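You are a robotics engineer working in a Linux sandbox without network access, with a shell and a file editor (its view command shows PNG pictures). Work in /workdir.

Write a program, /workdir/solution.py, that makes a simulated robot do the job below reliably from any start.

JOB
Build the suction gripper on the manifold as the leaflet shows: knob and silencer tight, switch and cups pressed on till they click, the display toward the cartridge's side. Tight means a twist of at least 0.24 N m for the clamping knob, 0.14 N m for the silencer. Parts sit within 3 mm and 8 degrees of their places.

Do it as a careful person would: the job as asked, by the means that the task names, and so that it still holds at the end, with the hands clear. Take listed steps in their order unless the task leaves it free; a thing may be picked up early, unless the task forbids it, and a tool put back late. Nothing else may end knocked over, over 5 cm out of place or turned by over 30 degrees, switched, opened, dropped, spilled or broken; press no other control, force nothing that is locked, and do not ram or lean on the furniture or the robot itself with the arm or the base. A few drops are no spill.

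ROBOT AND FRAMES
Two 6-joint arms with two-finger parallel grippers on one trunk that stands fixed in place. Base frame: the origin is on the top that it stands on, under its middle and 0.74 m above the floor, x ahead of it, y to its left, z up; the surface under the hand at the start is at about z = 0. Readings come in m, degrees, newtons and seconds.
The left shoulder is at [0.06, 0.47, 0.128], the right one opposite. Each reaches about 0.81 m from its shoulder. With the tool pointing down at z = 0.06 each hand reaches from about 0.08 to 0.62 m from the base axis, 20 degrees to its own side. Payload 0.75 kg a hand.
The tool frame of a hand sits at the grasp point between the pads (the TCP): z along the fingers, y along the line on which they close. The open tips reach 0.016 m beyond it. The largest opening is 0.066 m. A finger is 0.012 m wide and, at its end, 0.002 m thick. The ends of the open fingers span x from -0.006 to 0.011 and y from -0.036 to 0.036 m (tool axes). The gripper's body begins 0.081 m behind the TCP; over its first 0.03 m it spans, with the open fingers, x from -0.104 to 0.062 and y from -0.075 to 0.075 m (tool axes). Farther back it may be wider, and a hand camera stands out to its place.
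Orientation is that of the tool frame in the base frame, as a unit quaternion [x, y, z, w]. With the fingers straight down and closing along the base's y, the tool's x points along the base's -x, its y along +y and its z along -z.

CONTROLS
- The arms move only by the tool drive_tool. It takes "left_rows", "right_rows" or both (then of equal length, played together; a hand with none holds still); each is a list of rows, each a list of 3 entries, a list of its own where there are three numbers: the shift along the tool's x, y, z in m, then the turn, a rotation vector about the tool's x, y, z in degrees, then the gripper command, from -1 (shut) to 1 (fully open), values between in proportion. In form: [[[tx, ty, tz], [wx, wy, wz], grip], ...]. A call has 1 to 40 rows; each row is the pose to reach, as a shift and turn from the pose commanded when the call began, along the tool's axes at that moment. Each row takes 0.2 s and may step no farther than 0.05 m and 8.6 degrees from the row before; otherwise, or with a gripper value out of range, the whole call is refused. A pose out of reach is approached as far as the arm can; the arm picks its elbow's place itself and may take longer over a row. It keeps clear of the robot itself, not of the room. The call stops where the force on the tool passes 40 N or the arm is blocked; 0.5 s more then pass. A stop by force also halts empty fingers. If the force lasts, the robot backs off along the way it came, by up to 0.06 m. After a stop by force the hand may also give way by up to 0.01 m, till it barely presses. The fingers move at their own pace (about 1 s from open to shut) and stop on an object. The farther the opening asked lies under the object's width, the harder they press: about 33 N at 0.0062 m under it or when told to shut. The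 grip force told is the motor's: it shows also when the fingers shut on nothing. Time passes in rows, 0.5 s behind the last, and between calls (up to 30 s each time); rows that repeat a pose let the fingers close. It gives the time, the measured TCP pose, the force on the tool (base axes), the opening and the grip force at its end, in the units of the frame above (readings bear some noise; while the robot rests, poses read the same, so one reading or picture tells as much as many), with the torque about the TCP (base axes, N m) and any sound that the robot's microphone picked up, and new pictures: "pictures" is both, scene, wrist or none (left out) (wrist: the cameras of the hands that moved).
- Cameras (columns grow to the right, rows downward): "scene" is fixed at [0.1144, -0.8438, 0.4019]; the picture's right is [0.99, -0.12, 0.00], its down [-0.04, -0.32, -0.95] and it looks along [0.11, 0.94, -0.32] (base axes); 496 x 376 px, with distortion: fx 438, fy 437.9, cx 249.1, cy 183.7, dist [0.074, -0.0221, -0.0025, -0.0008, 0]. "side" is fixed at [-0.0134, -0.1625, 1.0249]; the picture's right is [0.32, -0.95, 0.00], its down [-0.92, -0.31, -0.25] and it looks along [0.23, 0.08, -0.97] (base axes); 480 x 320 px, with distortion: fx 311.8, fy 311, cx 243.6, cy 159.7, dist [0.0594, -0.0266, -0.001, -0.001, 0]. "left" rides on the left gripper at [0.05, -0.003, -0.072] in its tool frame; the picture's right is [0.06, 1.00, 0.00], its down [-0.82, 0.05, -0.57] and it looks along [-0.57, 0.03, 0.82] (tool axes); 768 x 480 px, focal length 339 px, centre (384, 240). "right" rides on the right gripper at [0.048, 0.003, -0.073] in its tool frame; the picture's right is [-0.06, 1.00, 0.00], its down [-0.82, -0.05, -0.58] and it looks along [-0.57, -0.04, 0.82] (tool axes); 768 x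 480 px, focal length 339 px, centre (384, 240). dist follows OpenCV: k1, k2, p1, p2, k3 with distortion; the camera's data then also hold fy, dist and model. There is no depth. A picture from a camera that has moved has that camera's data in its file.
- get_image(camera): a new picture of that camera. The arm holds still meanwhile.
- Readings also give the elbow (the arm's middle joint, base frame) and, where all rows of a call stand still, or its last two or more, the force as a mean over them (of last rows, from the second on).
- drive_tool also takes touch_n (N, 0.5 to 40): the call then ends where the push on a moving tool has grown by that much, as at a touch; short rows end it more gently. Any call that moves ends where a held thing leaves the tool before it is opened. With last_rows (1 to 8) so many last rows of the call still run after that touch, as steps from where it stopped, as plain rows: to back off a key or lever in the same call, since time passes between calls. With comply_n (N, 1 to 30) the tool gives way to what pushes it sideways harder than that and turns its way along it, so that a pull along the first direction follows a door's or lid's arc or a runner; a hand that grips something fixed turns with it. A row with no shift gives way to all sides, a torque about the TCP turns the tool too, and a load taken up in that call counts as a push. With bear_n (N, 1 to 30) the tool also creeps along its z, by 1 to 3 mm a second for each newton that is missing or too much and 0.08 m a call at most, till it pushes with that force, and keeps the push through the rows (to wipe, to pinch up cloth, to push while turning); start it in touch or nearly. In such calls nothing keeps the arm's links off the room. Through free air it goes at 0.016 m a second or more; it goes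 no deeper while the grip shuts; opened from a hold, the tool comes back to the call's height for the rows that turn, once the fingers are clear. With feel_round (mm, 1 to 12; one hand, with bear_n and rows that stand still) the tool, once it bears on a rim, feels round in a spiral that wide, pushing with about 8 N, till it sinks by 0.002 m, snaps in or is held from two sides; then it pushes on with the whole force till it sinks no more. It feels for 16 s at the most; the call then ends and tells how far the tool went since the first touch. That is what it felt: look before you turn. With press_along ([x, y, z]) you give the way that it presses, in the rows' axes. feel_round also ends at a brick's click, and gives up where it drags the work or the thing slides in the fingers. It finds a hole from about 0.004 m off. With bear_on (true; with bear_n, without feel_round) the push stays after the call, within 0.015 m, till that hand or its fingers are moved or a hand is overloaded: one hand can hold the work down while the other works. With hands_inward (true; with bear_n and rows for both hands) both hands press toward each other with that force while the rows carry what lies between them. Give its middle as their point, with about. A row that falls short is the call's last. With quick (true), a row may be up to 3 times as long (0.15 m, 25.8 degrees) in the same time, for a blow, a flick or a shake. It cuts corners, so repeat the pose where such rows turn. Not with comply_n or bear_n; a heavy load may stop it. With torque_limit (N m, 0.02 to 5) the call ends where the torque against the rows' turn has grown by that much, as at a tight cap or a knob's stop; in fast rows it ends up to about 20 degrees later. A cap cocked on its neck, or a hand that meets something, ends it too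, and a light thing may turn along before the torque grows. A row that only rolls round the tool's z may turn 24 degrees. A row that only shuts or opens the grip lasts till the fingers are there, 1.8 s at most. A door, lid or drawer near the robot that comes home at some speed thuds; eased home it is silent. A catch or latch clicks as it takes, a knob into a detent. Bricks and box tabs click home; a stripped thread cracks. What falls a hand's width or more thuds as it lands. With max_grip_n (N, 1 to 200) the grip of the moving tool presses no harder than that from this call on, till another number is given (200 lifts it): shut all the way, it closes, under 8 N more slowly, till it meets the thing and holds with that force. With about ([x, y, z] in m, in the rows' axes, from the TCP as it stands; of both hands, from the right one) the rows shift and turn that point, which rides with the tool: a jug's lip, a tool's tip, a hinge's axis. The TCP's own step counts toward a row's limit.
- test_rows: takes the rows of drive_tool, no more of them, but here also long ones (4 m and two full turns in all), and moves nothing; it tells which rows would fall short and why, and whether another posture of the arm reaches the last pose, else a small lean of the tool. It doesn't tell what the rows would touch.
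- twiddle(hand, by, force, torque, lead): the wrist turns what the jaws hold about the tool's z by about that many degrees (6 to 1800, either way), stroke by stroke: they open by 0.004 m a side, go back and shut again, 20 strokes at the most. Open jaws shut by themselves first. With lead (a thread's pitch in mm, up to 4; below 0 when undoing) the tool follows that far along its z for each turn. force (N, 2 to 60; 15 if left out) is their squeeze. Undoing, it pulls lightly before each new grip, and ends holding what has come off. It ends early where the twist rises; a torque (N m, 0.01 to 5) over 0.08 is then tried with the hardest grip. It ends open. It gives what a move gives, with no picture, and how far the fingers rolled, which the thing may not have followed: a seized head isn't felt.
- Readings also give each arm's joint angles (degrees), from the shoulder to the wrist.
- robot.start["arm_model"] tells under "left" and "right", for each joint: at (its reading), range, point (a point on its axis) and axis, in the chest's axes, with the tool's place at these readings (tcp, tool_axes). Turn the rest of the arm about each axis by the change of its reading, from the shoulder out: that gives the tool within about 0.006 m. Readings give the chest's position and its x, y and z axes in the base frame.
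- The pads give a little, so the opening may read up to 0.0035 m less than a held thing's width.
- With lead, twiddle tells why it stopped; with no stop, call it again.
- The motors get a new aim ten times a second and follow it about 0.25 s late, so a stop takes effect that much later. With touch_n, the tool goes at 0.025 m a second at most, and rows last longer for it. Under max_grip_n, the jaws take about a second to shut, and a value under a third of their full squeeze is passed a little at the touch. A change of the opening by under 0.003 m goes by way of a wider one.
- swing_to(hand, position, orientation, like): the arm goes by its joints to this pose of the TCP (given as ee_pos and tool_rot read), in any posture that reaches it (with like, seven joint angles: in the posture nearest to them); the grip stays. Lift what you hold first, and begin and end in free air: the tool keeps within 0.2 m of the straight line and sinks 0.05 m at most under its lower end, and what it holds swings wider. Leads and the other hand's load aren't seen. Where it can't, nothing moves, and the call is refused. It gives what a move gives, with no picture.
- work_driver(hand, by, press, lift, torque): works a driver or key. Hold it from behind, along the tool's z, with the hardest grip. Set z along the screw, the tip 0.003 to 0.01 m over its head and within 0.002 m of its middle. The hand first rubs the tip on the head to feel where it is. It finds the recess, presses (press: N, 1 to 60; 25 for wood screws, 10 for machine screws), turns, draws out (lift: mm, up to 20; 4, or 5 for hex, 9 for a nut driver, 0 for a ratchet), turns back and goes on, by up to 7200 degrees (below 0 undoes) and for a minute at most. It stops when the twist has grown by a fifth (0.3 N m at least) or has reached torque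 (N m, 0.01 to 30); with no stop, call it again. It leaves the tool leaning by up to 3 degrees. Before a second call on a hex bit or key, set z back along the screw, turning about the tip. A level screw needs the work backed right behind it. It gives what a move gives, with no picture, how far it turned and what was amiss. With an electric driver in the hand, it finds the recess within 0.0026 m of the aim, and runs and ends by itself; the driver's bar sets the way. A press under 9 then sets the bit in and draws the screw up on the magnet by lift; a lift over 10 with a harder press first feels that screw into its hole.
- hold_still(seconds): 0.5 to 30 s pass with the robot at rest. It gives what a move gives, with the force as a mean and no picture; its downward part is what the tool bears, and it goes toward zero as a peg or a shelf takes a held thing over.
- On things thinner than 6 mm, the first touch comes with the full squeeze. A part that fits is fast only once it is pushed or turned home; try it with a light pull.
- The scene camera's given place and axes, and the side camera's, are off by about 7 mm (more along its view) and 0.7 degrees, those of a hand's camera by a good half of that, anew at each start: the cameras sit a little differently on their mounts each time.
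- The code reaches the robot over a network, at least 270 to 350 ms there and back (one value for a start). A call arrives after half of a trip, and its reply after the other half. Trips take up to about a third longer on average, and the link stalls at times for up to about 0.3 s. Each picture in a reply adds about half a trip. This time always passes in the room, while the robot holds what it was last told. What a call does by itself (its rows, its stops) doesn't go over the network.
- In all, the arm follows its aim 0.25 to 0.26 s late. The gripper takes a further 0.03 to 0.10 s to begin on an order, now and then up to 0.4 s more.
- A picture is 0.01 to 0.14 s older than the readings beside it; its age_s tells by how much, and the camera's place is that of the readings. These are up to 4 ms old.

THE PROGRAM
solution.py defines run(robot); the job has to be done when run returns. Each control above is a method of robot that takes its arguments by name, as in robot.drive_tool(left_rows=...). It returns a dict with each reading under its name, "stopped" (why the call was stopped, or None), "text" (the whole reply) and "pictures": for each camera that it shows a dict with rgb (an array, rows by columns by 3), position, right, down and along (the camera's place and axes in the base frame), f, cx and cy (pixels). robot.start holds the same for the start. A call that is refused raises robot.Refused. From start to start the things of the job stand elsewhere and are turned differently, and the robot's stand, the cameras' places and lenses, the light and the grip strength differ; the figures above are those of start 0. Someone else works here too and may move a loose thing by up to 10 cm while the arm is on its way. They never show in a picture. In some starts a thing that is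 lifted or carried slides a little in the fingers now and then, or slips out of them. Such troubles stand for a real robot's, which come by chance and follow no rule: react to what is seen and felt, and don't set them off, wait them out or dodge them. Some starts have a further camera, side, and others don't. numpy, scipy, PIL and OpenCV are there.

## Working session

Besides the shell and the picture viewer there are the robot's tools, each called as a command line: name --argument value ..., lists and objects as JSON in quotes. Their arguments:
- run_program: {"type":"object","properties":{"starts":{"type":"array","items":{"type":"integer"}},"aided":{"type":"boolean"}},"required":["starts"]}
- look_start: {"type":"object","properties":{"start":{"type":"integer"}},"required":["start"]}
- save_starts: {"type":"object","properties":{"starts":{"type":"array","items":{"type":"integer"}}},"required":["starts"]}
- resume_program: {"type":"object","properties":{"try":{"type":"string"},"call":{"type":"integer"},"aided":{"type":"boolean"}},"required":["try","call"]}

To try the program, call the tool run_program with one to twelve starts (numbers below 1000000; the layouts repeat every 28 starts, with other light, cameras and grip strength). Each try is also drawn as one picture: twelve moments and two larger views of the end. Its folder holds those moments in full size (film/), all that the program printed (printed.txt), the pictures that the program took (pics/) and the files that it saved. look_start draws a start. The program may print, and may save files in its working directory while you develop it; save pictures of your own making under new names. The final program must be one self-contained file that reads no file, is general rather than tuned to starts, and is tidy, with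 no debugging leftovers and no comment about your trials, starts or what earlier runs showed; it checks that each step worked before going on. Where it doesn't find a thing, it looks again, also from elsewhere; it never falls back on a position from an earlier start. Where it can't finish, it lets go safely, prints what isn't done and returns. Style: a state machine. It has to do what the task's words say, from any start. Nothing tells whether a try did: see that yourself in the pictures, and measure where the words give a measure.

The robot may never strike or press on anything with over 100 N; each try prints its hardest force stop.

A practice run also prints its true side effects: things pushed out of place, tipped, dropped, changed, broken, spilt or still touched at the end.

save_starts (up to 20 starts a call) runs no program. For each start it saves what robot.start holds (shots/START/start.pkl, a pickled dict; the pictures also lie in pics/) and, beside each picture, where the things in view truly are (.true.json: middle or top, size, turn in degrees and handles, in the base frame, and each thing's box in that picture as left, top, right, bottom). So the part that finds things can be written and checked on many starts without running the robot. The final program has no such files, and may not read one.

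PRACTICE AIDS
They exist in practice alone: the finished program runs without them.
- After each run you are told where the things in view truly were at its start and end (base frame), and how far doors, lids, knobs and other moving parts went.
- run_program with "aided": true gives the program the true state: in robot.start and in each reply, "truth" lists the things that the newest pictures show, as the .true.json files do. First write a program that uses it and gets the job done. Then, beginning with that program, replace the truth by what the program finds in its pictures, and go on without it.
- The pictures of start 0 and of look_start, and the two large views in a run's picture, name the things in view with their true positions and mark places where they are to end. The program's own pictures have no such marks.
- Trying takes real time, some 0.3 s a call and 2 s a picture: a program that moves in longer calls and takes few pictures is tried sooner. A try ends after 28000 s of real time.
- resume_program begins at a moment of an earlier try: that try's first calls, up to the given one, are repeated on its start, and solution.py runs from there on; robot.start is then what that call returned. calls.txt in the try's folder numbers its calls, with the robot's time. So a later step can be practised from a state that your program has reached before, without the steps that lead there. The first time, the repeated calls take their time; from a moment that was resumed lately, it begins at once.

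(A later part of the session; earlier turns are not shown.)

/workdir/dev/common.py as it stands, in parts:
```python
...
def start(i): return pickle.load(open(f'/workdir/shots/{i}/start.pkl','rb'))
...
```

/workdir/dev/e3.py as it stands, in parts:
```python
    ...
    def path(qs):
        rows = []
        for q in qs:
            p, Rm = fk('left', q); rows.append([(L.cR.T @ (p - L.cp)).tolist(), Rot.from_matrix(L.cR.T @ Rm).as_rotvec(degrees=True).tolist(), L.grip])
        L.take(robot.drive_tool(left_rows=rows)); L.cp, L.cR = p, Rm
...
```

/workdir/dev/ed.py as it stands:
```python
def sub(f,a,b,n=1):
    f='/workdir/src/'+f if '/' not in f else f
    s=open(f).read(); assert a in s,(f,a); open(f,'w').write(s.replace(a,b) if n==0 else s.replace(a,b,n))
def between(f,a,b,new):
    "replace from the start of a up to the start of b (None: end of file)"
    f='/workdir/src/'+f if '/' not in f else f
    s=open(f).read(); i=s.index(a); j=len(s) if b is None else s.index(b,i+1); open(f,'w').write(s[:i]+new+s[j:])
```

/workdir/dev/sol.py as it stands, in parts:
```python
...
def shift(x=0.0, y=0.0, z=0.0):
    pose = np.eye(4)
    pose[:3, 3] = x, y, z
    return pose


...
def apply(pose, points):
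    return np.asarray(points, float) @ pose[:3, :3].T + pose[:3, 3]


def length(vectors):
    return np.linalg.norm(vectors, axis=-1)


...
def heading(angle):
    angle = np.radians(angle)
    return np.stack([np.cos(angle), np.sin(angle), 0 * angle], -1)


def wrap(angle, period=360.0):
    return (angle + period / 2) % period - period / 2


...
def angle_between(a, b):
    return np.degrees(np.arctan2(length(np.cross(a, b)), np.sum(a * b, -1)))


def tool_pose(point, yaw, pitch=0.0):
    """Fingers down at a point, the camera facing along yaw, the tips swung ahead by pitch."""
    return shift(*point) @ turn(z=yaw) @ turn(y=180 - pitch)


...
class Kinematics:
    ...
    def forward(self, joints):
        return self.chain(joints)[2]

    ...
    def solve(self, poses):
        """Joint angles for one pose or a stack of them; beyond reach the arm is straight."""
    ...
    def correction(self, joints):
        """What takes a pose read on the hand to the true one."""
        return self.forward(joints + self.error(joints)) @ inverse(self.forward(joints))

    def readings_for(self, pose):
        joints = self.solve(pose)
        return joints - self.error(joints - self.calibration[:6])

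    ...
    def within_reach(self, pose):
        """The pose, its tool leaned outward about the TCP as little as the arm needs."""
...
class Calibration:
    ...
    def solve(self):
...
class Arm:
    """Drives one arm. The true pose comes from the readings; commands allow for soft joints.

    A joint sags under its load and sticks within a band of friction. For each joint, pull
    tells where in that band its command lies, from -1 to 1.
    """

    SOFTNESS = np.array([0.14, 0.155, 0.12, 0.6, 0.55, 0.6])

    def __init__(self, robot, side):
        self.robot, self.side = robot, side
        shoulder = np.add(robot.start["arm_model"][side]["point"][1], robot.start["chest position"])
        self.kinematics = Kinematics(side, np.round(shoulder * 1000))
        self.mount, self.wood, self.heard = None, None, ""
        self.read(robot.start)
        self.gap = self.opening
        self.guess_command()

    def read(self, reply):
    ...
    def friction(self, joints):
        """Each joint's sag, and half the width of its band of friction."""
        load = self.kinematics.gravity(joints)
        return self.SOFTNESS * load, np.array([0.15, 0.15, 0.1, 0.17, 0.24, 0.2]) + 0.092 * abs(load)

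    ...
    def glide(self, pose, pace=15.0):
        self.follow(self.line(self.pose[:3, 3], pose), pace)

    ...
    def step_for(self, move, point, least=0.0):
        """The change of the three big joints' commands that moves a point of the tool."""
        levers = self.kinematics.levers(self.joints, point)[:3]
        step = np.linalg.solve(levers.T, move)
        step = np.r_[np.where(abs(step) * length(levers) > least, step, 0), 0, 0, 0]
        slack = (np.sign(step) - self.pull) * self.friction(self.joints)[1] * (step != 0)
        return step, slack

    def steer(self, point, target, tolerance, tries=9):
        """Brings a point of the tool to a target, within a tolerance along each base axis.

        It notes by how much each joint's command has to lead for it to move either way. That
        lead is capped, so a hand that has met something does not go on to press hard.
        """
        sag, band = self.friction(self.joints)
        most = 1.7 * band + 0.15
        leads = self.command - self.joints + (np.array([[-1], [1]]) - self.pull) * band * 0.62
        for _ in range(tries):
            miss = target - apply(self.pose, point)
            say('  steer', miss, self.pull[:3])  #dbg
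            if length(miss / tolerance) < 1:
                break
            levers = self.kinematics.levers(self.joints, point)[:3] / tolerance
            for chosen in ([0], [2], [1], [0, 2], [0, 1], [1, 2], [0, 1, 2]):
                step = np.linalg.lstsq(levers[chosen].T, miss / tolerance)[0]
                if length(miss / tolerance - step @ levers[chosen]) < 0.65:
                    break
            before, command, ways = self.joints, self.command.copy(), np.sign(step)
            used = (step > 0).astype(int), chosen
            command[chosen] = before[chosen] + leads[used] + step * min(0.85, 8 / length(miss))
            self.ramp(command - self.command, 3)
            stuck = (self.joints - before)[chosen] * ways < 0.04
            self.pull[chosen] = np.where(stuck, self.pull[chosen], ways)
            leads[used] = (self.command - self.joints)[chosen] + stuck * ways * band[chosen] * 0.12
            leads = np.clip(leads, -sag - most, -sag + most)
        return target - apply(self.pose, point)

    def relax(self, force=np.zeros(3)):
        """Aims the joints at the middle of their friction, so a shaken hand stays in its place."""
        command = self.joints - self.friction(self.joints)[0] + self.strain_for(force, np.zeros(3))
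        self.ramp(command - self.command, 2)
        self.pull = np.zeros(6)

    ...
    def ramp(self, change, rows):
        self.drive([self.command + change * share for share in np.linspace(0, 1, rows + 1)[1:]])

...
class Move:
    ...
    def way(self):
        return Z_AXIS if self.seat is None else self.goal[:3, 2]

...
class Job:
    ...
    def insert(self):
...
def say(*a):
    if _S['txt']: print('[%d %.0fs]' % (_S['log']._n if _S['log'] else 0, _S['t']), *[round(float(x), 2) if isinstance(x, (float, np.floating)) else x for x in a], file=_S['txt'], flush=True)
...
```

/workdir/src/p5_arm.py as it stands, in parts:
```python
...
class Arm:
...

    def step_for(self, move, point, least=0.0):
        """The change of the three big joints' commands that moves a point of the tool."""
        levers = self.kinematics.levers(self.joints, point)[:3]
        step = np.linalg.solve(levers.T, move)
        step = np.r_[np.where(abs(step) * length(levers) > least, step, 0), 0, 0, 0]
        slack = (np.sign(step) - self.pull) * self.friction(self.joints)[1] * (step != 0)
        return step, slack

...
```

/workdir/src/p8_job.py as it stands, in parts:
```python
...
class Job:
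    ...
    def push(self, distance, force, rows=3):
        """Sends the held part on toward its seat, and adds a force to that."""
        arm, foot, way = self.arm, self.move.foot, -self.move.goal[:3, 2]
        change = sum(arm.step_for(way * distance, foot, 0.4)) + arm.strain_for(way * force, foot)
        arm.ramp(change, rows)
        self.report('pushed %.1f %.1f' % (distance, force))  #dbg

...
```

```bash
cd /workdir && cat src/p6_scene.py src/p7_plan.py
```

```text
# ---------------------------------------------------------------- what stands where

CELL = 2.0
TABLE = (-160, -650, 0) + np.dstack([*np.mgrid[:450, :650] * CELL, np.zeros((450, 650))])


def table_cells(points):
    cells = ((points[..., :2] - TABLE[0, 0, :2]) / CELL + 0.5).astype(np.int32)
    return np.clip(cells, 0, np.array(TABLE.shape[:2], np.int32) - 1)


def table_colour(views):
    ground = TABLE[130:330:4, 100:550:4]
    pixels = [view.sample(view.smooth, ground)[view.sample(np.uint8(view.clear), ground) > 0]
              for view in views]
    return np.float32(np.median(np.concatenate(pixels), 0))


class Thing:
    """A part; seat is the number of the seat that it is mounted on, or None while it is loose."""

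    def __init__(self, kind, pose):
        self.kind, self.pose, self.seat = kind, pose, None
        self.side_known = kind is not SWITCH

    @property
    def middle(self):
        return apply(self.pose, self.kind.shape.middle)


class Scene:
    """What is known about the table."""

    def __init__(self, arms):
        self.calibration, self.things = Calibration(arms), []
        self.leaflet, self.clutter = np.zeros((2, *TABLE.shape[:2]))
        self.robot_solids = [(Shape([cone(0, 110, 52, 52), cone(0, 400, 30, 30)]), np.eye(4))]
        self.in_reach = np.zeros(TABLE.shape[:2], bool)
        for arm in arms:
            foot = shift(*arm.kinematics.shoulder[:2])
            self.robot_solids.append((Shape([cone(0, 14, 108, 108), cone(0, 200, 70, 70)]), foot))
            self.in_reach |= (length(TABLE - foot[:3, 3]) < 700) & (abs(TABLE[..., 1]) < 590)

    @property
    def manifold(self):
        return self.calibration.manifold

    def seat(self, kind, number):
        return self.manifold @ kind.seats[number]

    def mounted(self, kind, number):
        return next((t for t in self.things if t.kind is kind and t.seat == number), None)

    def loose(self, kind=None):
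        return [t for t in self.things if t.seat is None and kind in (None, t.kind)]

    def open_seats(self):
        return [(kind, number) for kind in KINDS for number in range(len(kind.seats))
                if not self.mounted(kind, number)]

    def missing(self):
        """The kinds of which fewer parts are known than the build needs."""
        return [kind for kind in KINDS
                if sum(thing.kind is kind for thing in self.things) < len(kind.seats)]

    def solids(self, *without):
        things = [(t.kind.shape, t.pose) for t in self.things if t not in without]
        return things + ([] if MANIFOLD in without else [(MANIFOLD, self.manifold)])

    def reserved(self):
        """The space that the rest of the build will take up, the cartridge's way in too."""
        solids = [(kind.shape, self.seat(kind, number)) for kind, number in self.open_seats()]
        if not self.mounted(CARTRIDGE, 0):
            solids.append((Shape([box((-150, -32), (-32, 32), (0, 50))]), self.manifold))
        return solids

    def shares(self, views, level, colours):
        """For each cell at a level, the share of the views that show one of the colours there."""
        ground = TABLE + Z_AXIS * level
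        votes, total = np.zeros((2, *TABLE.shape[:2]), np.float32)
        for view in views:
            known = view.outline(self.solids() + self.robot_solids, 3)
            colours_seen = np.maximum(view.colours, known * HIDDEN)
            seen = view.sample(colours_seen, ground, cv2.INTER_NEAREST, HIDDEN)
            weight = (seen != HIDDEN) * (300 / length(ground - view.eye)) ** 4
            votes += weight * np.isin(seen, colours)
            total += weight
        return votes / (total + 0.05)

    def map_leaflet(self, views):
        """The leaflet is the big thing behind the manifold; it slopes up from its front edge."""
        covered = self.shares(views, 0, range(WOOD)) > 0.6
        covered &= TABLE[..., 0] > self.manifold[0, 3] + 60
        leaflet = cv2.morphologyEx(np.uint8(covered), cv2.MORPH_OPEN, np.ones((21, 51)))
        self.leaflet = np.minimum(np.cumsum(np.maximum.accumulate(leaflet), 0) * CELL * 1.9, 270)

    def map_clutter(self, views):
        """Maps the holders, and whatever else is low and no known part."""
        covered = self.shares(views, 14, range(WOOD)) > 0.6
        self.clutter = cv2.morphologyEx(np.uint8(covered), cv2.MORPH_OPEN, disc(4)) * 17.0

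    def search(self, views):
        """Looks in some views for the parts that are missing."""
        for colour in sorted({kind.shape.colours[0] for kind in self.missing()}):
            kinds = [kind for kind in self.missing() if kind.shape.colours[0] == colour]
            size = min(kind.shape.radius for kind in kinds) / CELL
            shares = self.shares(views, 18 if colour == WHITE else 10, [colour])
            shares = np.subtract(*[cv2.GaussianBlur(shares, (0, 0), s) for s in (size / 4, size)])
            finds = []
            for cell in peaks(shares * self.in_reach * (self.leaflet < 10), 0.04, 9)[:10]:
                spot = TABLE[tuple(cell)]
                if len(near := self.nearest_views(views, spot + Z_AXIS * 15)) > 1:
                    finds += [(self.examine(kind, spot, near), kind, near) for kind in kinds]
            for match, kind, near in sorted(finds, key=lambda find: -find[0].merit):
                thing = Thing(kind, match.pose)
                match.merit > 0.2 and say('  find', kind.name, match.merit, thing.middle)  #dbg
                if kind in self.missing() and self.sight(thing, near, 4):
                    self.things.append(thing)

    def nearest_views(self, views, point):
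        solids = self.solids() + self.robot_solids
        near = sorted([view for view in views if length(view.eye - point) < 600],
                      key=lambda view: length(view.eye - point))
        points = point + np.r_[heading(np.arange(4) * 90) * 12, [Z_AXIS * 12]]
        return list(itertools.islice((v for v in near if v.sees(points, solids).sum() > 2), 4))

    def examine(self, kind, spot, views):
        """The best Match for a part that rests in any way near a spot, maybe on a low thing."""
        match = Match(views[:3], kind.shape, shift(*spot) @ kind.lies, 24, self.solids())
        poses = [shift(z=lift) @ match.pose for lift in (0, 7, 15)]
        return Match(views, kind.shape, poses, 10, self.solids())

    def sight(self, thing, views, reach):
        """Corrects a loose thing's pose by some views; tells whether they show it."""
        shape, others = thing.kind.shape, self.solids(thing)
        upright = abs(thing.pose[2, 2]) > 0.97
        yaws = [0] if upright and thing.kind.is_round else [0, -6, 6]
        poses = [turned_about(thing.pose, thing.middle, Z_AXIS * yaw) for yaw in yaws]
        match = Match(views, shape, poses, reach, others)
        tilt = 0.3 if upright and thing.kind is not CROSS else 3
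        fit = Fit(views, shape, match.pose, shift(*apply(match.pose, shape.middle)),
                  (3, 3, 1.5, tilt, tilt, max(yaws) + 0.1), others, (6, 4, 3, 2))
        say('sight', thing.kind.name, match.merit, fit.quality, fit.count, apply(match.pose, shape.middle) - thing.middle, fit.twist)  #dbg
        len(views) == 1 and note('view', tag='sight', things=[(thing.kind.name, fit.pose)])  #dbg
        seen = match.merit > (0.45 if shape.colours[0] in (WHITE, DARK) else 0.25)
        if seen and fit.quality > 0.25:
            thing.pose = fit.pose
        return seen and fit.quality > 0.25

    def find_display(self, switch, views):
        """Turns the switch's pose so that the display lies on the face that shows green."""
        ys, zs = np.meshgrid(np.arange(-7, 8), [28, 30, 32, 34, 14, 16, 18, 20])
        evidence = np.array([0.0, -0.3, 0.0, -0.3])
        for quarter, view in itertools.product(range(4), views):
            pose = switch.pose @ turn(z=90 * quarter)
            patch = apply(pose, np.dstack([0 * ys - 13.8 + quarter % 2 * 2, ys, zs]))
            facing = unit(patch[0, 7] - view.eye) @ pose[:3, 0]
            if facing > 0.15 and view.sees(patch.reshape(-1, 3), self.solids(switch)).all():
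                green = np.log(view.sample(view.smooth, patch) + 12.0) @ (-1, 2, -1)
                contrast = (green[:4].mean() - green[4:].mean()) / 0.09 - 1
                evidence[quarter] += facing * np.clip(contrast, -1, 2)
        switch.pose = switch.pose @ turn(z=90 * evidence.argmax())
        switch.side_known = evidence.max() > np.sort(evidence)[-2] + 0.28
        say('display', evidence)  #dbg

    def in_seat(self, thing, views):
        """Whether some views show a part standing where it belongs."""
        shape, others = thing.kind.shape, self.solids(thing)
        fit = Fit(views, shape, thing.pose, shift(*thing.middle), (2, 2, 2, 0.3, 0.3, 1), others)
        say('in seat', thing.kind.name, fit.quality, fit.count, fit.twist, Match(views, shape, [fit.pose], 3, self.solids(thing, MANIFOLD)).merit)  #dbg
        len(views) == 1 and note('view', tag='check', things=[(thing.kind.name, fit.pose)])  #dbg
        return fit.quality > 0.3 and length(fit.twist[:3]) < 5
# ---------------------------------------------------------------- planning


class Terrain:
    """A map of how high things stand on the table, which rates the room round a hand."""

    MARGINS = ((1, 40.0), (3, 3.0), (6, 0.7))

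    def __init__(self, scene, solids):
        self.heights = np.float32(np.maximum(scene.clutter, scene.leaflet))
        self.heights[self.heights == 0] = -50
        for shape, pose in [*solids, *scene.robot_solids]:
            for piece in shape.pieces:
                corners = apply(pose, piece.corners)
                inside = np.zeros(self.heights.shape, np.uint8)
                inside = fill_hull(inside, table_cells(corners)[:, ::-1], 1) > 0
                self.heights[inside] = np.maximum(self.heights[inside], corners[:, 2].max())
        self.grown = [cv2.dilate(self.heights, disc(cells)) + cells - 1 for cells, _ in self.MARGINS]

    def crowding(self, poses, points):
        """For each tool pose, a cost for how near the given points of the hand come to things."""
        points = np.einsum("nij,mj->nmi", poses[:, :3, :3], points) + poses[:, None, :3, 3]
        cells, heights = table_cells(points), points[..., 2]
        return sum(price * np.any(heights < grown[cells[..., 0], cells[..., 1]], 1)
                   for grown, (_, price) in zip(self.grown, self.MARGINS))

    def room(self):
        """For each cell the distance to the nearest thing."""
        free = (self.heights < 0).astype(np.uint8)
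        return cv2.distanceTransform(free, cv2.DIST_L2, 5) * CELL


def hand_points(gap):
    """Points on the fingers, and on the body and camera of a hand."""
    fingers = [(x, sign * (gap / 2 + y), z) for sign in (1, -1)
               for z, low, high, thick in np.linspace((16, -1.6, 8, 2), (-50, -27, 23, 30), 12)
               for x in np.linspace(low, high, 4) for y in (thick / 5, thick)]
    body = itertools.product(np.linspace(-104, 62, 11), np.linspace(-75, 75, 9), (-81, -111))
    camera = itertools.product((40, 55, 70), (-24, -8, 8, 24), (-60, -85))
    wrist = [heading(angle) * 55 - Z_AXIS * z for angle in range(0, 360, 45) for z in (150, 200)]
    return np.array(fingers), np.array([*body, *camera, *wrist])


class Stance:
    """A pose of a part, with the cost of holding it there for each arm and grasp."""

    PLAY = 14.0

    def __init__(self, kind, pose, arms, terrain, mounting=False):
        self.kind, self.pose = kind, pose
        tools = (pose @ kind.spins)[None] @ kind.grasps[:, None]
        fingers, body = hand_points(kind.widths.max() + self.PLAY)
        lowest = [(tools[..., 2, :3] @ points.T).min(-1) + tools[..., 2, 3]
                  for points in (fingers, body)]
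        allowed = (lowest[0] > 1) & (lowest[1] > 10) & (tools[..., 2, 2] < -0.5)
        if mounting:
            allowed &= np.isfinite(kind.mount_costs)[:, None]
        else:
            allowed &= abs(tools[..., 2, 1]) < 0.3
        tools, points = tools[allowed], np.r_[fingers, body]
        leeway = shift(*pose[:3, 2] * (kind.depth + 10 if mounting else 0) + Z_AXIS * 8)
        strains = np.array([self.strain(arm, tools, leeway @ tools, mounting) for arm in arms])
        reached = np.isfinite(strains).any(0)
        if reached.any():
            strains[:, reached] += terrain.crowding(tools[reached], points)
        costs = np.full((len(arms), *allowed.shape), np.inf)
        costs[:, allowed] = strains + (1 + tools[:, 2, 2]) * 2 + abs(tools[:, 2, 1]) * 3
        self.spin = costs.argmin(2)
        self.costs = costs.min(2) + kind.grasp_costs + (kind.mount_costs if mounting else 0)

    def strain(self, arm, tools, lifted, mounting):
        """How awkward the tool poses are for the arm. A screw may be driven a little aslant."""
        kinematics = arm.kinematics
        margins = np.minimum(kinematics.margin(tools), kinematics.margin(lifted))
        costs = np.where(margins > 0, np.maximum(0, 10 - margins) / 10, np.inf)
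        if mounting and self.kind.torque:
            slant = angle_between(kinematics.within_reach(tools[0])[:3, 2], tools[0, :3, 2])
            costs = np.minimum(costs, 2 + slant ** 2 / 4 if slant < 8 else np.inf)
        return costs + (kinematics.solve(tools)[:, 5] / (100 if mounting else 200)) ** 2

    def part_pose(self, arm, grasp):
        return self.pose @ self.kind.spins[self.spin[arm, grasp]]


class Move:
    """One pick and place: an arm takes a thing by a grasp to a goal, a seat or a free spot."""

    def __init__(self, thing, arms, start, end, seat=None):
        costs = start.costs + end.costs
        arm, grasp = np.unravel_index(costs.argmin(), costs.shape)
        self.thing, self.arm, self.seat, self.cost = thing, arms[arm], seat, costs.min()
        self.kind, self.width = thing.kind, thing.kind.widths[grasp]
        self.origin, self.goal = start.part_pose(arm, grasp), end.part_pose(arm, grasp)
        self.spin = inverse(thing.pose) @ self.origin
        self.held = inverse(thing.kind.grasps[grasp])
        self.holding, self.tries = False, 0
        self.info = thing.kind.pitches[grasp], grasp, start.costs[arm, grasp], end.costs[arm, grasp]  #dbg

    @property
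    def grasp_pose(self):
        return self.thing.pose @ self.spin @ inverse(self.held)

    @property
    def pinch(self):
        return apply(self.held, self.kind.pinch)

    @property
    def foot(self):
        return self.held[:3, 3]

    @property
    def way(self):
        return Z_AXIS if self.seat is None else self.goal[:3, 2]

    @property
    def depth(self):
        return 0 if self.seat is None else self.kind.depth

    def tool_at(self, height):
        """The tool's pose that holds the part so far short of its goal."""
        return shift(*self.way * height) @ self.goal @ inverse(self.held)


class Planner:
    """Finds the next move that brings a part toward its seat, by way of the table if need be."""

    DETOUR = 7.0

    def __init__(self, arms, scene):
        self.arms, self.scene = arms, scene

    def stance(self, thing, pose, solids, mounting=False):
        return Stance(thing.kind, pose, self.arms, Terrain(self.scene, solids), mounting)

    def next_move(self, thing, seat, may_mount=True):
        solids = self.scene.solids(thing)
        start = self.stance(thing, thing.pose, solids)
        end = self.stance(thing, self.scene.seat(thing.kind, seat), solids, True)
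        best = Move(thing, self.arms, start, end, seat)
        if not may_mount or best.cost > self.DETOUR + start.costs.min() + end.costs.min():
            detour = self.detour(thing, start, end)
            best = best if may_mount and best.cost < detour.cost else detour
        if not np.isfinite(best.cost):
            raise Setback(f"no hand can bring the {thing.kind.name} to its place")
        return best

    def detour(self, thing, start, end):
        """The first move on the cheapest way over stops on free spots of the table."""
        kind = thing.kind
        terrain = Terrain(self.scene, self.scene.solids(thing) + self.scene.reserved())
        stops = [Stance(kind, shift(*spot) @ turn(z=yaw) @ rest, self.arms, terrain)
                 for spot in self.free_spots(kind, terrain)
                 for rest in kind.rests if rest is kind.rests[0] or rest[2, 2] > thing.pose[2, 2] - 0.5
                 for yaw in ([0] if kind.is_round and abs(rest[2, 2]) > 0.9 else range(0, 360, 60))]
        if not stops:
            raise Setback(f"there is no free spot for the {kind.name}")
        costs = np.array([stop.costs.ravel() for stop in stops])
        links = np.array([(costs + row).min(1) for row in costs]) + self.DETOUR
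        ahead = (costs + end.costs.ravel()).min(1)
        for _ in range(2):
            ahead = np.minimum(ahead, (links + ahead).min(1))
        totals = (costs + start.costs.ravel()).min(1) + self.DETOUR + ahead
        move = Move(thing, self.arms, start, stops[totals.argmin()])
        move.cost = totals.min()
        return move

    def free_spots(self, kind, terrain, count=5):
        room = terrain.room() - kind.shape.radius
        x, y = TABLE[..., 0], TABLE[..., 1]
        merit = np.minimum(room, 35) - abs(y) / 25 - abs(x - 220) / 25 + 100
        merit[(room < 8) | (x < 110) | (x > 420) | (abs(y) > 380)] = 0
        spots = []
        while len(spots) < count and merit.max() > 0:
            spots.append(TABLE[np.unravel_index(merit.argmax(), merit.shape)])
            merit[length(TABLE - spots[-1]) < 90] = 0
        return spots

    def in_the_way(self, thing):
        """Whether a loose part blocks the build, or could hardly be picked beside it."""
        solids, reserved = self.scene.solids(thing), self.scene.reserved()
        cells = table_cells(apply(thing.pose, thing.kind.shape.corners))
        if (Terrain(self.scene, reserved).grown[-1][cells[:, 0], cells[:, 1]] > 40).any():
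            return length(thing.middle - self.scene.manifold[:3, 3]) < 180
        return (length(thing.middle - self.scene.manifold[:3, 3]) < 220
                and self.stance(thing, thing.pose, solids + reserved).costs.min()
                > self.stance(thing, thing.pose, solids).costs.min() + 2.5)
```

```bash
cd /workdir && cat src/p4_view.py
```

```text
# ---------------------------------------------------------------- pictures


def disc(radius):
    return cv2.getStructuringElement(cv2.MORPH_ELLIPSE, (2 * round(radius) + 1,) * 2)


def peaks(scores, least, spacing):
    """The cells of the local maxima, the highest first."""
    cells = np.argwhere((scores >= cv2.dilate(scores, disc(spacing))) & (scores > least))
    return cells[np.argsort(-scores[tuple(cells.T)])]


def fill_hull(image, pixels, value):
    hull = cv2.convexHull(np.ascontiguousarray(np.clip(pixels, -9999, 9999) * 8, np.int32))
    return cv2.fillConvexPoly(image, hull, value, shift=3)


class View:
    """A picture from a hand's camera, placed by that arm's calibration."""

    def __init__(self, arm, picture):
        self.arm, self.rgb = arm, np.ascontiguousarray(picture["rgb"])
        self.joints, self.opening, self.time = arm.joints.copy(), arm.opening, arm.time
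        self.focal = picture["f"]
        self.centre = np.array([picture["cx"], picture["cy"]]) - 0.5
        axes = np.array([picture[key] for key in ("right", "down", "along")]).T
        self.read_camera = shift(*np.array(picture["position"]) * 1000)
        self.read_camera[:3, :3] = Rotation.from_matrix(axes).as_matrix()
        if arm.mount is None:
            arm.mount = inverse(arm.read_pose) @ self.read_camera
        self.smooth = cv2.GaussianBlur(self.rgb, (0, 0), 0.6)
        self.place()

    def place(self):
        """Works out the camera's and the fingers' poses from the present calibration."""
        kinematics = self.arm.kinematics
        nominal = kinematics.correction(self.joints) @ self.read_camera
        self.camera = nominal @ from_twist(kinematics.calibration[10:])
        self.eye = self.camera[:3, 3]
        self.tool = nominal @ inverse(self.arm.mount)
        self.fingers = [(shape, self.tool @ shift(y=sign * self.opening / 2))
                        for sign, shape in FINGERS.items()]
        self.clear = self.outline(self.fingers, 5) == 0

    def colours(self):
        """Each pixel's colour class, judged by how it differs from the table's wood."""
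        ratio = (cv2.GaussianBlur(self.smooth, (0, 0), 0.6) + np.float32(12)) / (self.arm.wood + 12)
        red, green, blue = cv2.split(np.log(ratio))
        cool, yellow = blue - red, 1.25 * green - blue > 0.16
        wood = (cool - 0.22 * green < 0.12) & (green > -1.3) & ~yellow & self.clear
        sums = cv2.resize(np.dstack([green * wood, wood]), (48, 30), interpolation=cv2.INTER_AREA)
        sums = cv2.GaussianBlur(sums, (0, 0), 3)
        light = green - cv2.resize(sums[..., 0] / (sums[..., 1] + 0.002), green.shape[::-1])
        rules = [(~self.clear, HIDDEN),
                 ((green > red + 0.2) & (green > blue) & (light > -1.8), GREEN), (wood, WOOD),
                 (light < -1.2, DARK), (cool + 0.3 * green > 0.52, BLUE), (yellow, YELLOW),
                 (cool - 0.5 * light < 0.36, WHITE),
                 ((light < -0.55) & (light + 2.8 * cool < 0.65), DARK)]
        return np.select(*zip(*rules), GREY).astype(np.uint8)

    def outline(self, things, border=0):
        """A mask of the pixels that some shapes at their poses cover."""
        mask = np.zeros(self.rgb.shape[:2], np.uint8)
        for shape, pose in things:
            for piece in shape.pieces:
                fill_hull(mask, self.project(apply(pose, piece.corners)), 1)
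        return cv2.dilate(mask, np.ones((2 * border + 1,) * 2, np.uint8))

    def project(self, points):
        local = (points - self.eye) @ self.camera[:3, :3]
        return local[..., :2] / np.maximum(local[..., 2:], 4.0) * self.focal + self.centre

    def on_level(self, pixels, height):
        """Where the rays through pixels meet a level plane."""
        flat = (np.asarray(pixels, float) - self.centre) / self.focal
        rays = flat @ self.camera[:3, :2].T + self.camera[:3, 2]
        return self.eye + rays * (height - self.eye[2]) / np.minimum(rays[..., 2:], -0.02)

    def in_frame(self, pixels, border=3):
        size = np.array(self.rgb.shape[1::-1])
        return np.all((pixels >= border) & (pixels < size - 1 - border), -1)

    def sees(self, points, others=(), margin=1.0):
        """Which points are in the picture and hidden neither by a finger nor by other things."""
        seen = self.in_frame(self.project(points))
        for shape, pose in [*self.fingers, *others]:
            back = inverse(pose)
            seen &= ~shape.hides(apply(back, self.eye), apply(back, points), margin)
        return seen

    def sample(self, image, points, interpolation=cv2.INTER_LINEAR, outside=0):
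        pixels = self.project(points).astype(np.float32)
        return cv2.remap(image, pixels, None, interpolation, borderValue=outside)

    def find_edges(self, edges, reach):
        """For each model edge the nearest strong step across it: pixel, normal and weight."""
        pixels = self.project(edges[:, :3])
        along = unit(self.project(edges[:, :3] + 0.1 * edges[:, 3:6]) - pixels)
        normals = np.c_[-along[:, 1], along[:, 0]]
        offsets = np.arange(-reach - 1, reach + 1.01, 0.5)
        line = pixels[:, None] + normals[:, None] * offsets[:, None]
        profile = np.mean([cv2.remap(self.smooth, (line + along[:, None] * side).astype(np.float32),
                                     None, cv2.INTER_LINEAR, borderMode=cv2.BORDER_REPLICATE)
                           for side in (-1.5, -0.5, 0.5, 1.5)], 0)
        step = profile[:, 2:] - profile[:, :-2]
        size = np.where(edges[:, 6:] * step.sum(2) < 0, 0, length(step))
        before, here, after = size[:, :-2], size[:, 1:-1], size[:, 2:]
        nearness = np.exp(-0.5 * (offsets[2:-2] / reach) ** 2)
        score = np.where((here >= after) & (here > before), np.sqrt(here) * nearness, 0)
        best = np.arange(len(edges)), score.argmax(1)
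        curve = np.minimum(before[best] - 2 * here[best] + after[best], -1e-6)
        found = offsets[2:-2][best[1]] + np.clip((before[best] - after[best]) / curve / 4, -1, 1)
        weights = np.clip((here[best] - 2.5) / 8, 0, 1) * (score[best] > 0)
        return pixels + normals * found[:, None], normals, weights


class Chart:
    """A view's colours, cast from the camera onto a square of a plane, in cells."""

    def __init__(self, view, plane, cell, points, border, others):
        self.plane, self.cell, self.eye = plane, cell, view.eye
        self.back = inverse(plane)
        self.half = int(min(abs(self.cast(points)).max(), 150) + 5 / cell)
        size = self.half + border
        rows, columns = np.mgrid[-size:size + 1, -size:size + 1] * cell
        ground = apply(plane, np.dstack([columns, rows, 0 * rows]))
        self.colours = view.sample(view.colours, ground, cv2.INTER_NEAREST, HIDDEN)
        covered = np.zeros((WOOD, *rows.shape), np.uint8)
        for shape, pose in others:
            for piece in shape.pieces:
                fill_hull(covered[piece.colour], self.cast(apply(pose, piece.corners)) + size, 1)
        for mask, agreement in zip(covered, Match.AGREEMENT):
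            self.colours[cv2.dilate(mask, disc(2.5 / cell)) * agreement[self.colours] > 0] = HIDDEN

    def cast(self, points):
        eye, points = apply(self.back, self.eye), apply(self.back, points)
        stretch = eye[2] / np.maximum(eye[2] - points[:, 2:], 10)
        return (eye + (points - eye) * stretch)[:, :2] / self.cell

    def draw(self, shape, pose):
        """The colours that a shape at a pose would show."""
        drawing = np.full((2 * self.half + 1,) * 2, HIDDEN, np.uint8)
        eye = apply(inverse(pose), self.eye)
        for piece in sorted(shape.pieces, key=lambda piece: -length(piece.middle - eye)):
            fill_hull(drawing, self.cast(apply(pose, piece.corners)) + self.half, piece.colour)
        return drawing


class Match:
    """Finds which of some poses, slid along a plane, best fits the colours in some views.

    Merit nears 1 for a shape that shows all over in its colours, which end at its outline.
    """

    # Rows: the colour of a piece. Columns: the colour class that is seen there.
    AGREEMENT = np.float32([[10, -5, -7, -5, 0, -9, -10, -1], [-5, 10, -7, -5, -2, -4, -10, -1],
                            [-5, -5, 10, -5, -3, 3, -8, -1], [-5, -5, -3, 10, -5, -9, -6, -1],
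                            [-5, -5, -5, -5, 10, 4, -10, -1], [-5, -5, 8, 0, 4, 4, -2, -1]]) / 10

    def __init__(self, views, shape, poses, reach, others=(), normal=Z_AXIS):
        plane = shift(*apply(poses[0], shape.middle)) @ turn(*rotation_between(Z_AXIS, normal))
        cell = max(shape.radius / 45, length(views[0].eye - plane[:3, 3]) / 300, reach / 14)
        border, slop = int(reach / cell), disc(2 / cell)
        points = np.concatenate([apply(pose, shape.corners) for pose in poses])
        charts = [Chart(view, plane, cell, points, border, others) for view in views]
        scores = np.array([self.scores(chart, shape, poses) for chart in charts])
        total = 0.3 * scores[0] + sum(np.array([cv2.dilate(s, slop) for s in row]) for row in scores)
        index, row, column = np.unravel_index(total.argmax(), total.shape)
        self.pose = shift(*plane[:3, :2] @ (column - border, row - border) * cell) @ poses[index]
        near = np.zeros(total.shape[1:], np.uint8)
        near[row, column] = 1
        worth, area = sum(
            self.rate(chart, shape, poses[index], np.where(cv2.dilate(near, slop), score, -np.inf))
            for chart, score in zip(charts, scores[:, index]))
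        self.merit = worth / area

    def scores(self, chart, shape, poses):
        agreement = np.ascontiguousarray(self.AGREEMENT[shape.colours].T[chart.colours])
        drawings = [chart.draw(shape, pose)[..., None] == shape.colours for pose in poses]
        return [cv2.matchTemplate(agreement, np.float32(one), cv2.TM_CCORR) for one in drawings]

    def rate(self, chart, shape, pose, scores):
        """The best score less the colour that spills over the outline, and the area seen."""
        inside = np.uint8(chart.draw(shape, pose) != HIDDEN)
        row, column = np.unravel_index(scores.argmax(), scores.shape)
        colours = chart.colours[row:row + len(inside), column:column + len(inside)]
        outer, inner = (cv2.dilate(inside, disc(width / chart.cell)) for width in (5, 2))
        spill = np.sum((outer > inner) & (self.AGREEMENT[shape.colours[0], colours] > 0))
        return np.array([scores.max() - spill, np.sum(inside * np.where(colours == HIDDEN, 0.15, 1))])


class Fit:
    """Fits a shape's pose to the edges in some views.

    The pose may vary along and about the axes of a frame; spread tells by about how much.
    Quality is the share of the visible model edges that were found where they belong.
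    """

    NOISE = 0.8

    def __init__(self, views, shape, pose, frame, spread, others=(), reaches=(6, 4, 3, 2.5)):
        self.pose, self.quality, self.count = pose, 0.0, 0
        self.twist, self.information = np.zeros(6), np.zeros((6, 6))
        self.frame, self.rest = frame, inverse(frame) @ pose
        self.stiffness = np.diag(1 / np.square(spread))
        for reach in reaches:
            matches = [self.match(view, shape, others, reach) for view in views]
            matches = [match for match in matches if match]
            self.count = sum(len(match[1]) for match in matches)
            if self.count < 8:
                self.quality = 0.0
                break
            for _ in range(3):
                self.improve(matches, max(0.7, reach / 3))

    def match(self, view, shape, others, reach):
        local = shape.edges_from(apply(inverse(self.pose), view.eye))
        edges = moved_edges(self.pose, local)
        seen = view.sees(edges[:, :3], others)
        return seen.any() and (view, local[seen, :3], *view.find_edges(edges[seen], reach))

    def improve(self, matches, tolerance):
        rows, misses, weights = [], [], []
        pivot, axes = apply(self.frame, self.twist[:3]), self.frame[:3, :3]
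        for view, local, found, normals, weight in matches:
            points = apply(self.pose, local)
            pixels = view.project(points)
            depth = (points - view.eye) @ view.camera[:3, 2:3]
            slope = np.c_[normals * view.focal, -np.sum(normals * (pixels - view.centre), 1)]
            slope = slope @ view.camera[:3, :3].T / depth
            rows.append(np.c_[slope @ axes, np.radians(np.cross(points - pivot, slope) @ axes)])
            misses.append(np.sum((pixels - found) * normals, 1))
            weights.append(weight)
        rows, misses, weights = map(np.concatenate, (rows, misses, weights))
        self.quality = float(np.mean(weights * (np.abs(misses) < 1)))
        weights = weights / (1 + (misses / tolerance) ** 2) ** 2 / self.NOISE ** 2
        self.information = rows.T @ (rows * weights[:, None])
        self.twist -= np.linalg.solve(self.information + self.stiffness,
                                      rows.T @ (weights * misses) + self.stiffness @ self.twist)
        self.pose = self.frame @ from_twist(self.twist) @ self.rest

    def whitening(self, floor):
        """The matrix that scales a miss of the pose by how well the pictures fix it."""
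        covariance = inverse(self.information + 1e-4 * np.eye(6)) + np.diag(np.square(floor))
        return np.linalg.cholesky(inverse(covariance)).T


def fit_fingers(view):
    """Fits the outline of both fingers, which tells where the camera sits on the hand."""
    lines = [((8, 0.1, 16.2), (-1.6, 0, 16), 1.2), ((-1.6, 0, 16), (-18, 4.5, -29.8), 2.5),
             ((14.95, 16.75, -18.3), (8, 1.85, 16.2), 2.0)]
    edges = []
    for sign, (*ends, step) in itertools.product((1, -1), lines):
        ends = (np.array(ends) + Y_AXIS * view.opening / 2) * (1, sign, 1)
        edges.append(line_edges(*ends[::sign], step, sense=1))
    view.fingers = []
    fit = Fit([view], Shape([box((0, 1), (0, 1), (90, 91))], edges), view.tool, view.tool,
              (4, 4, 4, 0.4, 0.4, 0.4), reaches=(30, 30, 20, 10, 5, 3, 2))
    view.place()
    return fit


def spot_manifold(view):
    """Looks for two black ports with the bright boss between them; gives a Fit or None."""
    cell = 2.0
    ground = (60, -400, TOP) + np.dstack([*np.mgrid[:290, :400] * cell, np.zeros((290, 400))])
    grey = np.log(view.sample(view.smooth, ground).mean(2, np.float32) + 25)
    clear = view.sample(view.clear.astype(np.uint8), ground, cv2.INTER_NEAREST)
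    grey = cv2.GaussianBlur(grey, (0, 0), 1.2)
    holes = cv2.morphologyEx(grey, cv2.MORPH_BLACKHAT, disc(5)) * clear
    brightest = cv2.dilate(cv2.blur(grey, (3, 3)), disc(4))
    plain = np.array(list(itertools.product((-58, -38, -24, 24, 38, 58), (-20, 20)))) / (2 * PORT)
    guesses = []
    for a, b in itertools.combinations(peaks(cv2.blur(holes, (3, 3)), 0.12, 4)[:200], 2):
        span, middle = b - a, (a + b) // 2
        scale = 2 * PORT / cell / np.hypot(*span)
        if 0.8 < scale < 1.25:
            cells = (middle + plain @ [span, (-span[1], span[0])]).astype(int)
            face = grey[tuple(np.clip(cells, 0, np.array(grey.shape) - 1).T)]
            level = np.median(face)
            contrast = min(level - max(grey[tuple(a)], grey[tuple(b)]),
                           brightest[tuple(middle)] - level)
            top = view.eye + (ground[tuple(middle)] - view.eye) * scale
            guesses.append((contrast / (np.median(np.abs(face - level)) + 0.05),
                            shift(*top - Z_AXIS * TOP) @ turn(z=wrap(bearing(span) - 90, 180))))
    fits = [fit_manifold(view, pose, reaches=(8, 8, 6, 4, 3, 2.5))
            for _, pose in sorted(guesses, key=lambda guess: -guess[0])[:4]]
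    fits = [fit for fit in fits if fit.quality > 0.62 and fit.count > 130 and fit.pose[2, 2] > 0.97]
    return max(fits, key=lambda fit: fit.quality, default=None)


def fit_manifold(view, pose, others=(), reaches=(10, 6, 4, 3, 2.5)):
    return Fit([view], MANIFOLD, pose, pose @ shift(z=TOP), (20, 20, 20, 5, 5, 5), others, reaches)


class Calibration:
    """Finds the manifold's place and both arms' calibrations from all sightings together."""

    def __init__(self, arms):
        self.arms, self.place = arms, None
        self.sightings, self.mounts = [], {}

    @property
    def manifold(self):
        return shift(*self.place[:2]) @ turn(z=self.place[2])

    def add_fingers(self, view, fit):
        seen = inverse(view.camera) @ fit.pose
        self.mounts[view.arm] = seen, fit.whitening((0.2, 0.1, 0.2, 0.1, 0.1, 0.1))

    def add_manifold(self, view, fit):
        if self.place is None:
            self.place = np.r_[fit.pose[:2, 3], bearing(fit.pose[:3, 0])]
        seen = inverse(view.camera) @ fit.pose @ shift(z=TOP)
        whitening = fit.whitening((0.3, 0.3, 0.3, 0.1, 0.1, 0.1))
        self.sightings.append((view.arm, view.joints, view.read_camera, seen, whitening))

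    def columns(self, arm):
        first = 3 + 16 * self.arms.index(arm)
        return slice(first, first + 16)

    def equations(self):
        """Yields, for each sighting, its scaled miss and how that changes with the unknowns."""
        def effect(frame, points, axes):
            moves = np.radians(np.cross(axes, frame[:3, 3] - points))
            return np.c_[moves @ frame[:3, :3], axes @ frame[:3, :3]].T

        def mount_effect(frame, camera):
            slides = np.r_[frame[:3, :3].T @ camera[:3, :3], np.zeros((3, 3))]
            return np.c_[slides, effect(frame, camera[:3, 3], camera[:3, :3].T)]

        for arm, (seen, whitening) in self.mounts.items():
            camera = arm.mount @ from_twist(arm.kinematics.calibration[10:])
            rows = np.zeros((6, 35))
            rows[:, self.columns(arm)][:, 10:] = mount_effect(np.eye(4), camera)
            yield whitening @ to_twist(camera @ seen), whitening @ rows
        for arm, joints, read_camera, seen, whitening in self.sightings:
            kinematics, top = arm.kinematics, self.manifold @ shift(z=TOP)
            camera = (kinematics.correction(joints) @ read_camera
                      @ from_twist(kinematics.calibration[10:]))
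            by_joint = effect(top, *kinematics.chain(joints + kinematics.error(joints))[:2])
            rows = np.zeros((6, 35))
            rows[:2, :2], rows[5, 2] = -top[:2, :2].T, -1
            rows[:, self.columns(arm)] = np.c_[
                by_joint, (by_joint * kinematics.gravity(joints))[:, 1:5],
                mount_effect(top, camera)]
            yield whitening @ to_twist(inverse(top) @ camera @ seen), whitening @ rows

    def solve(self):
        stiffness = np.r_[[1e-6] * 3, np.tile(Kinematics.SPREAD ** -2.0, 2)]
        for tolerance in (1000, 30, 8, 4, 4):
            offsets = [arm.kinematics.calibration - Kinematics.EXPECTED for arm in self.arms]
            normal, slope = np.diag(stiffness), stiffness * np.concatenate([np.zeros(3), *offsets])
            for miss, rows in self.equations():
                weight = 1 / (1 + (length(miss) / tolerance) ** 2)
                normal += weight * rows.T @ rows
                slope += weight * rows.T @ miss
            step = np.linalg.solve(normal, -slope)
            if self.place is not None:
                self.place += step[:3]
            for arm in self.arms:
                arm.kinematics.calibration += step[self.columns(arm)]
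```

```bash
cd /workdir && python3 - <<'E'
import sys; sys.path.insert(0,'dev')
from ed import *
between('p5_arm.py','    def steer(','    def relax(','''    def steer(self, point, target, tolerance, tries=10):
        """Brings a point of the tool to a target, within a tolerance along each base axis.

        It moves the fewest and smoothest joints that will do, and notes by how much each one's
        command has to lead for it to move either way. That lead is capped, so a hand that has
        met something does not go on to press hard.
        """
        sag, band = self.friction(self.joints)
        most = 1.7 * band + 0.25
        leads = self.command - self.joints + (np.array([[-1], [1]]) - self.pull) * band * 0.62
        for attempt in range(tries):
            miss = target - apply(self.pose, point)
            scale = np.multiply(tolerance, 1 + 0.12 * attempt)
            say('  steer', miss, self.pull[:5])  #dbg
            if length(miss / scale) < 1:
                break
            levers = self.kinematics.levers(self.joints, point) / scale
            for chosen in self.STEERING:
                step = np.linalg.lstsq(levers[chosen].T, miss / scale)[0]
                if length(miss / scale - step @ levers[chosen]) < 0.65 and abs(step).max() < 1.3:
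                    break
            before, command, ways = self.joints, self.command.copy(), np.sign(step)
            used = (step > 0).astype(int), chosen
            command[chosen] = before[chosen] + leads[used] + step * min(0.85, 8 / length(miss))
            self.ramp(command - self.command, 1)
            stuck = (self.joints - before)[chosen] * ways < 0.04
            self.pull[chosen] = np.where(stuck, self.pull[chosen], ways)
            leads[used] = (self.command - self.joints)[chosen] + stuck * ways * band[chosen] * 0.12
            leads = np.clip(leads, -sag - most, -sag + most)
        return target - apply(self.pose, point)

''')
sub('p5_arm.py','''0.55, 0.6])
''','''0.55, 0.6])
    STEERING = ([4], [0], [2], [0, 4], [2, 4], [0, 2], [0, 2, 4], [1], [0, 1], [1, 4], [0, 1, 4],
                [0, 1, 2])
''')
E
cp dev/sol.py dev/sol_old.py; python3 dev/build.py
cat > dev/t24.py <<'E'
import sys; sys.path.insert(0,'/workdir/dev')
import numpy as np, importlib
from common import start
def trial(S,elbow,seed):
    rng=np.random.default_rng(seed)
    class R: pass
    R.start=ST
    a=S.Arm(R,'left'); K=a.kinematics; scale=rng.uniform(.5,1.6,6); st={'n':rng.normal(0,.7,3),'calls':0}
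    def drive(cmds,**o):
        st['calls']+=1
        for c in cmds:
            st['n']=.87*st['n']+rng.normal(0,.7*np.sqrt(1-.87**2),3)
            cc=K.solve(S.shift(*st['n'])@K.forward(c)); sag,b=a.friction(a.joints)
            a.joints=np.clip(a.joints,cc+sag-b*scale,cc+sag+b*scale)
            a.pull=np.clip(a.pull+S.wrap(c-a.command)/a.friction(c)[1],-1,1); a.command=c
        a.pose=K.correction(a.joints)@K.forward(a.joints)
    a.drive=drive
    span=2*303*np.cos(np.radians(elbow-11.2)/2); r=np.sqrt(span**2-170**2)
    goal=S.tool_pose(K.shoulder*(1,1,0)+S.heading(np.array(-50.))*r+(0,0,98),-50)
    a.joints=K.readings_for(K.within_reach(S.shift(z=20)@goal)); a.pose=K.correction(a.joints)@K.forward(a.joints); a.command=a.joints-a.friction(a.joints)[0]
    foot=np.array([0,0,45.]); T=S.apply(goal,foot)
    a.glide(S.shift(z=5)@goal,6); st['calls']=0
    a.steer(foot,T+(0,0,4),np.array([1.2,1.2,2.7]))
    m=a.steer(foot,T,np.array([.5,.5,1.5])); c=st['calls']
    ch=sum(a.step_for(np.array([0,0,-9.]),foot,.4)); base=a.command
    for k in np.linspace(.25,2,8):
        a.drive([base+ch*k]); e=T-S.apply(a.pose,foot)
        if e[2]>3: break
    return c,np.hypot(*m[:2]),abs(m[2]),np.hypot(*e[:2]),S.angle_between(a.pose[:3,2],goal[:3,2])
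ST=start(0)
for name in ('sol_old','sol'):
    S=importlib.import_module(name)
    for el in (27,35,45,60,90,130):
        r=np.array([trial(S,el,s) for s in range(120)]); print(name,el,'mean',r.mean(0),'p95',np.percentile(r,95,axis=0))
E
python3 dev/t24.py
```

```text
1850 lines
sol_old 27 mean [7.38 1.24 2.27 1.77 0.9 ] p95 [15.    3.44  8.    5.39  1.58]
sol_old 35 mean [7.77 0.6  1.21 1.08 0.67] p95 [12.1   2.03  3.96  3.08  1.08]
sol_old 45 mean [6.98 0.45 0.91 0.79 0.74] p95 [12.    1.6   3.02  2.44  1.03]
sol_old 60 mean [4.86 0.35 0.63 0.75 0.82] p95 [10.    1.18  1.28  1.87  1.05]
sol_old 90 mean [4.33 0.29 0.58 0.78 1.08] p95 [10.    0.75  1.22  1.7   1.38]
sol_old 130 mean [4.7  0.32 0.45 0.82 1.97] p95 [10.    0.69  1.26  1.71  2.33]
sol 27 mean [5.28 0.62 1.37 1.31 0.53] p95 [12.    1.75  4.02  3.89  1.01]
sol 35 mean [3.08 0.29 0.75 1.42 0.43] p95 [7.   0.59 1.66 3.41 0.8 ]
sol 45 mean [2.59 0.26 0.78 1.12 0.4 ] p95 [6.   0.5  1.51 4.07 0.78]
sol 60 mean [2.48 0.26 0.63 0.57 0.4 ] p95 [5.   0.51 1.28 1.27 0.86]
sol 90 mean [2.09 0.26 0.56 0.77 0.52] p95 [4.   0.52 1.18 1.3  1.09]
sol 130 mean [2.12 0.29 0.57 1.25 1.47] p95 [4.   0.55 1.05 1.94 2.1 ]
```

```bash
cd /workdir && python3 - <<'E'
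import sys; sys.path.insert(0,'dev')
from ed import *
between('p5_arm.py','    def step_for(','    def steer(','''    def step_for(self, move, point):
        """The change of the waist's, shoulder's and wrist's commands that moves a tool point."""
        chosen, step = [0, 1, 4], np.zeros(6)
        levers = self.kinematics.levers(self.joints, point)
        step[chosen] = np.linalg.solve(levers[chosen].T, move)
        slack = (np.sign(step) - self.pull) * self.friction(self.joints)[1]
        return np.where(abs(step) * length(levers) > 0.7, step + slack, 0)

''')
sub('p8_job.py','sum(arm.step_for(way * distance, foot, 0.4))','arm.step_for(way * distance, foot)')
sub('dev/t24.py','sum(a.step_for(np.array([0,0,-9.]),foot,.4))','a.step_for(np.array([0,0,-9.]),foot)')
sub('dev/t24.py',"('sol_old','sol')","('sol',)")
E
python3 dev/build.py; python3 dev/t24.py
```

```text
1850 lines
sol 27 mean [5.28 0.62 1.37 1.14 0.6 ] p95 [12.    1.75  4.02  2.98  1.09]
sol 35 mean [3.08 0.29 0.75 0.74 0.59] p95 [7.   0.59 1.66 1.56 1.1 ]
sol 45 mean [2.59 0.26 0.78 0.73 0.51] p95 [6.   0.5  1.51 1.58 0.91]
sol 60 mean [2.48 0.26 0.63 0.56 0.35] p95 [5.   0.51 1.28 1.17 0.79]
sol 90 mean [2.09 0.26 0.56 0.54 0.47] p95 [4.   0.52 1.18 1.08 0.97]
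sol 130 mean [2.12 0.29 0.57 0.55 1.1 ] p95 [4.   0.55 1.05 1.18 1.71]
```

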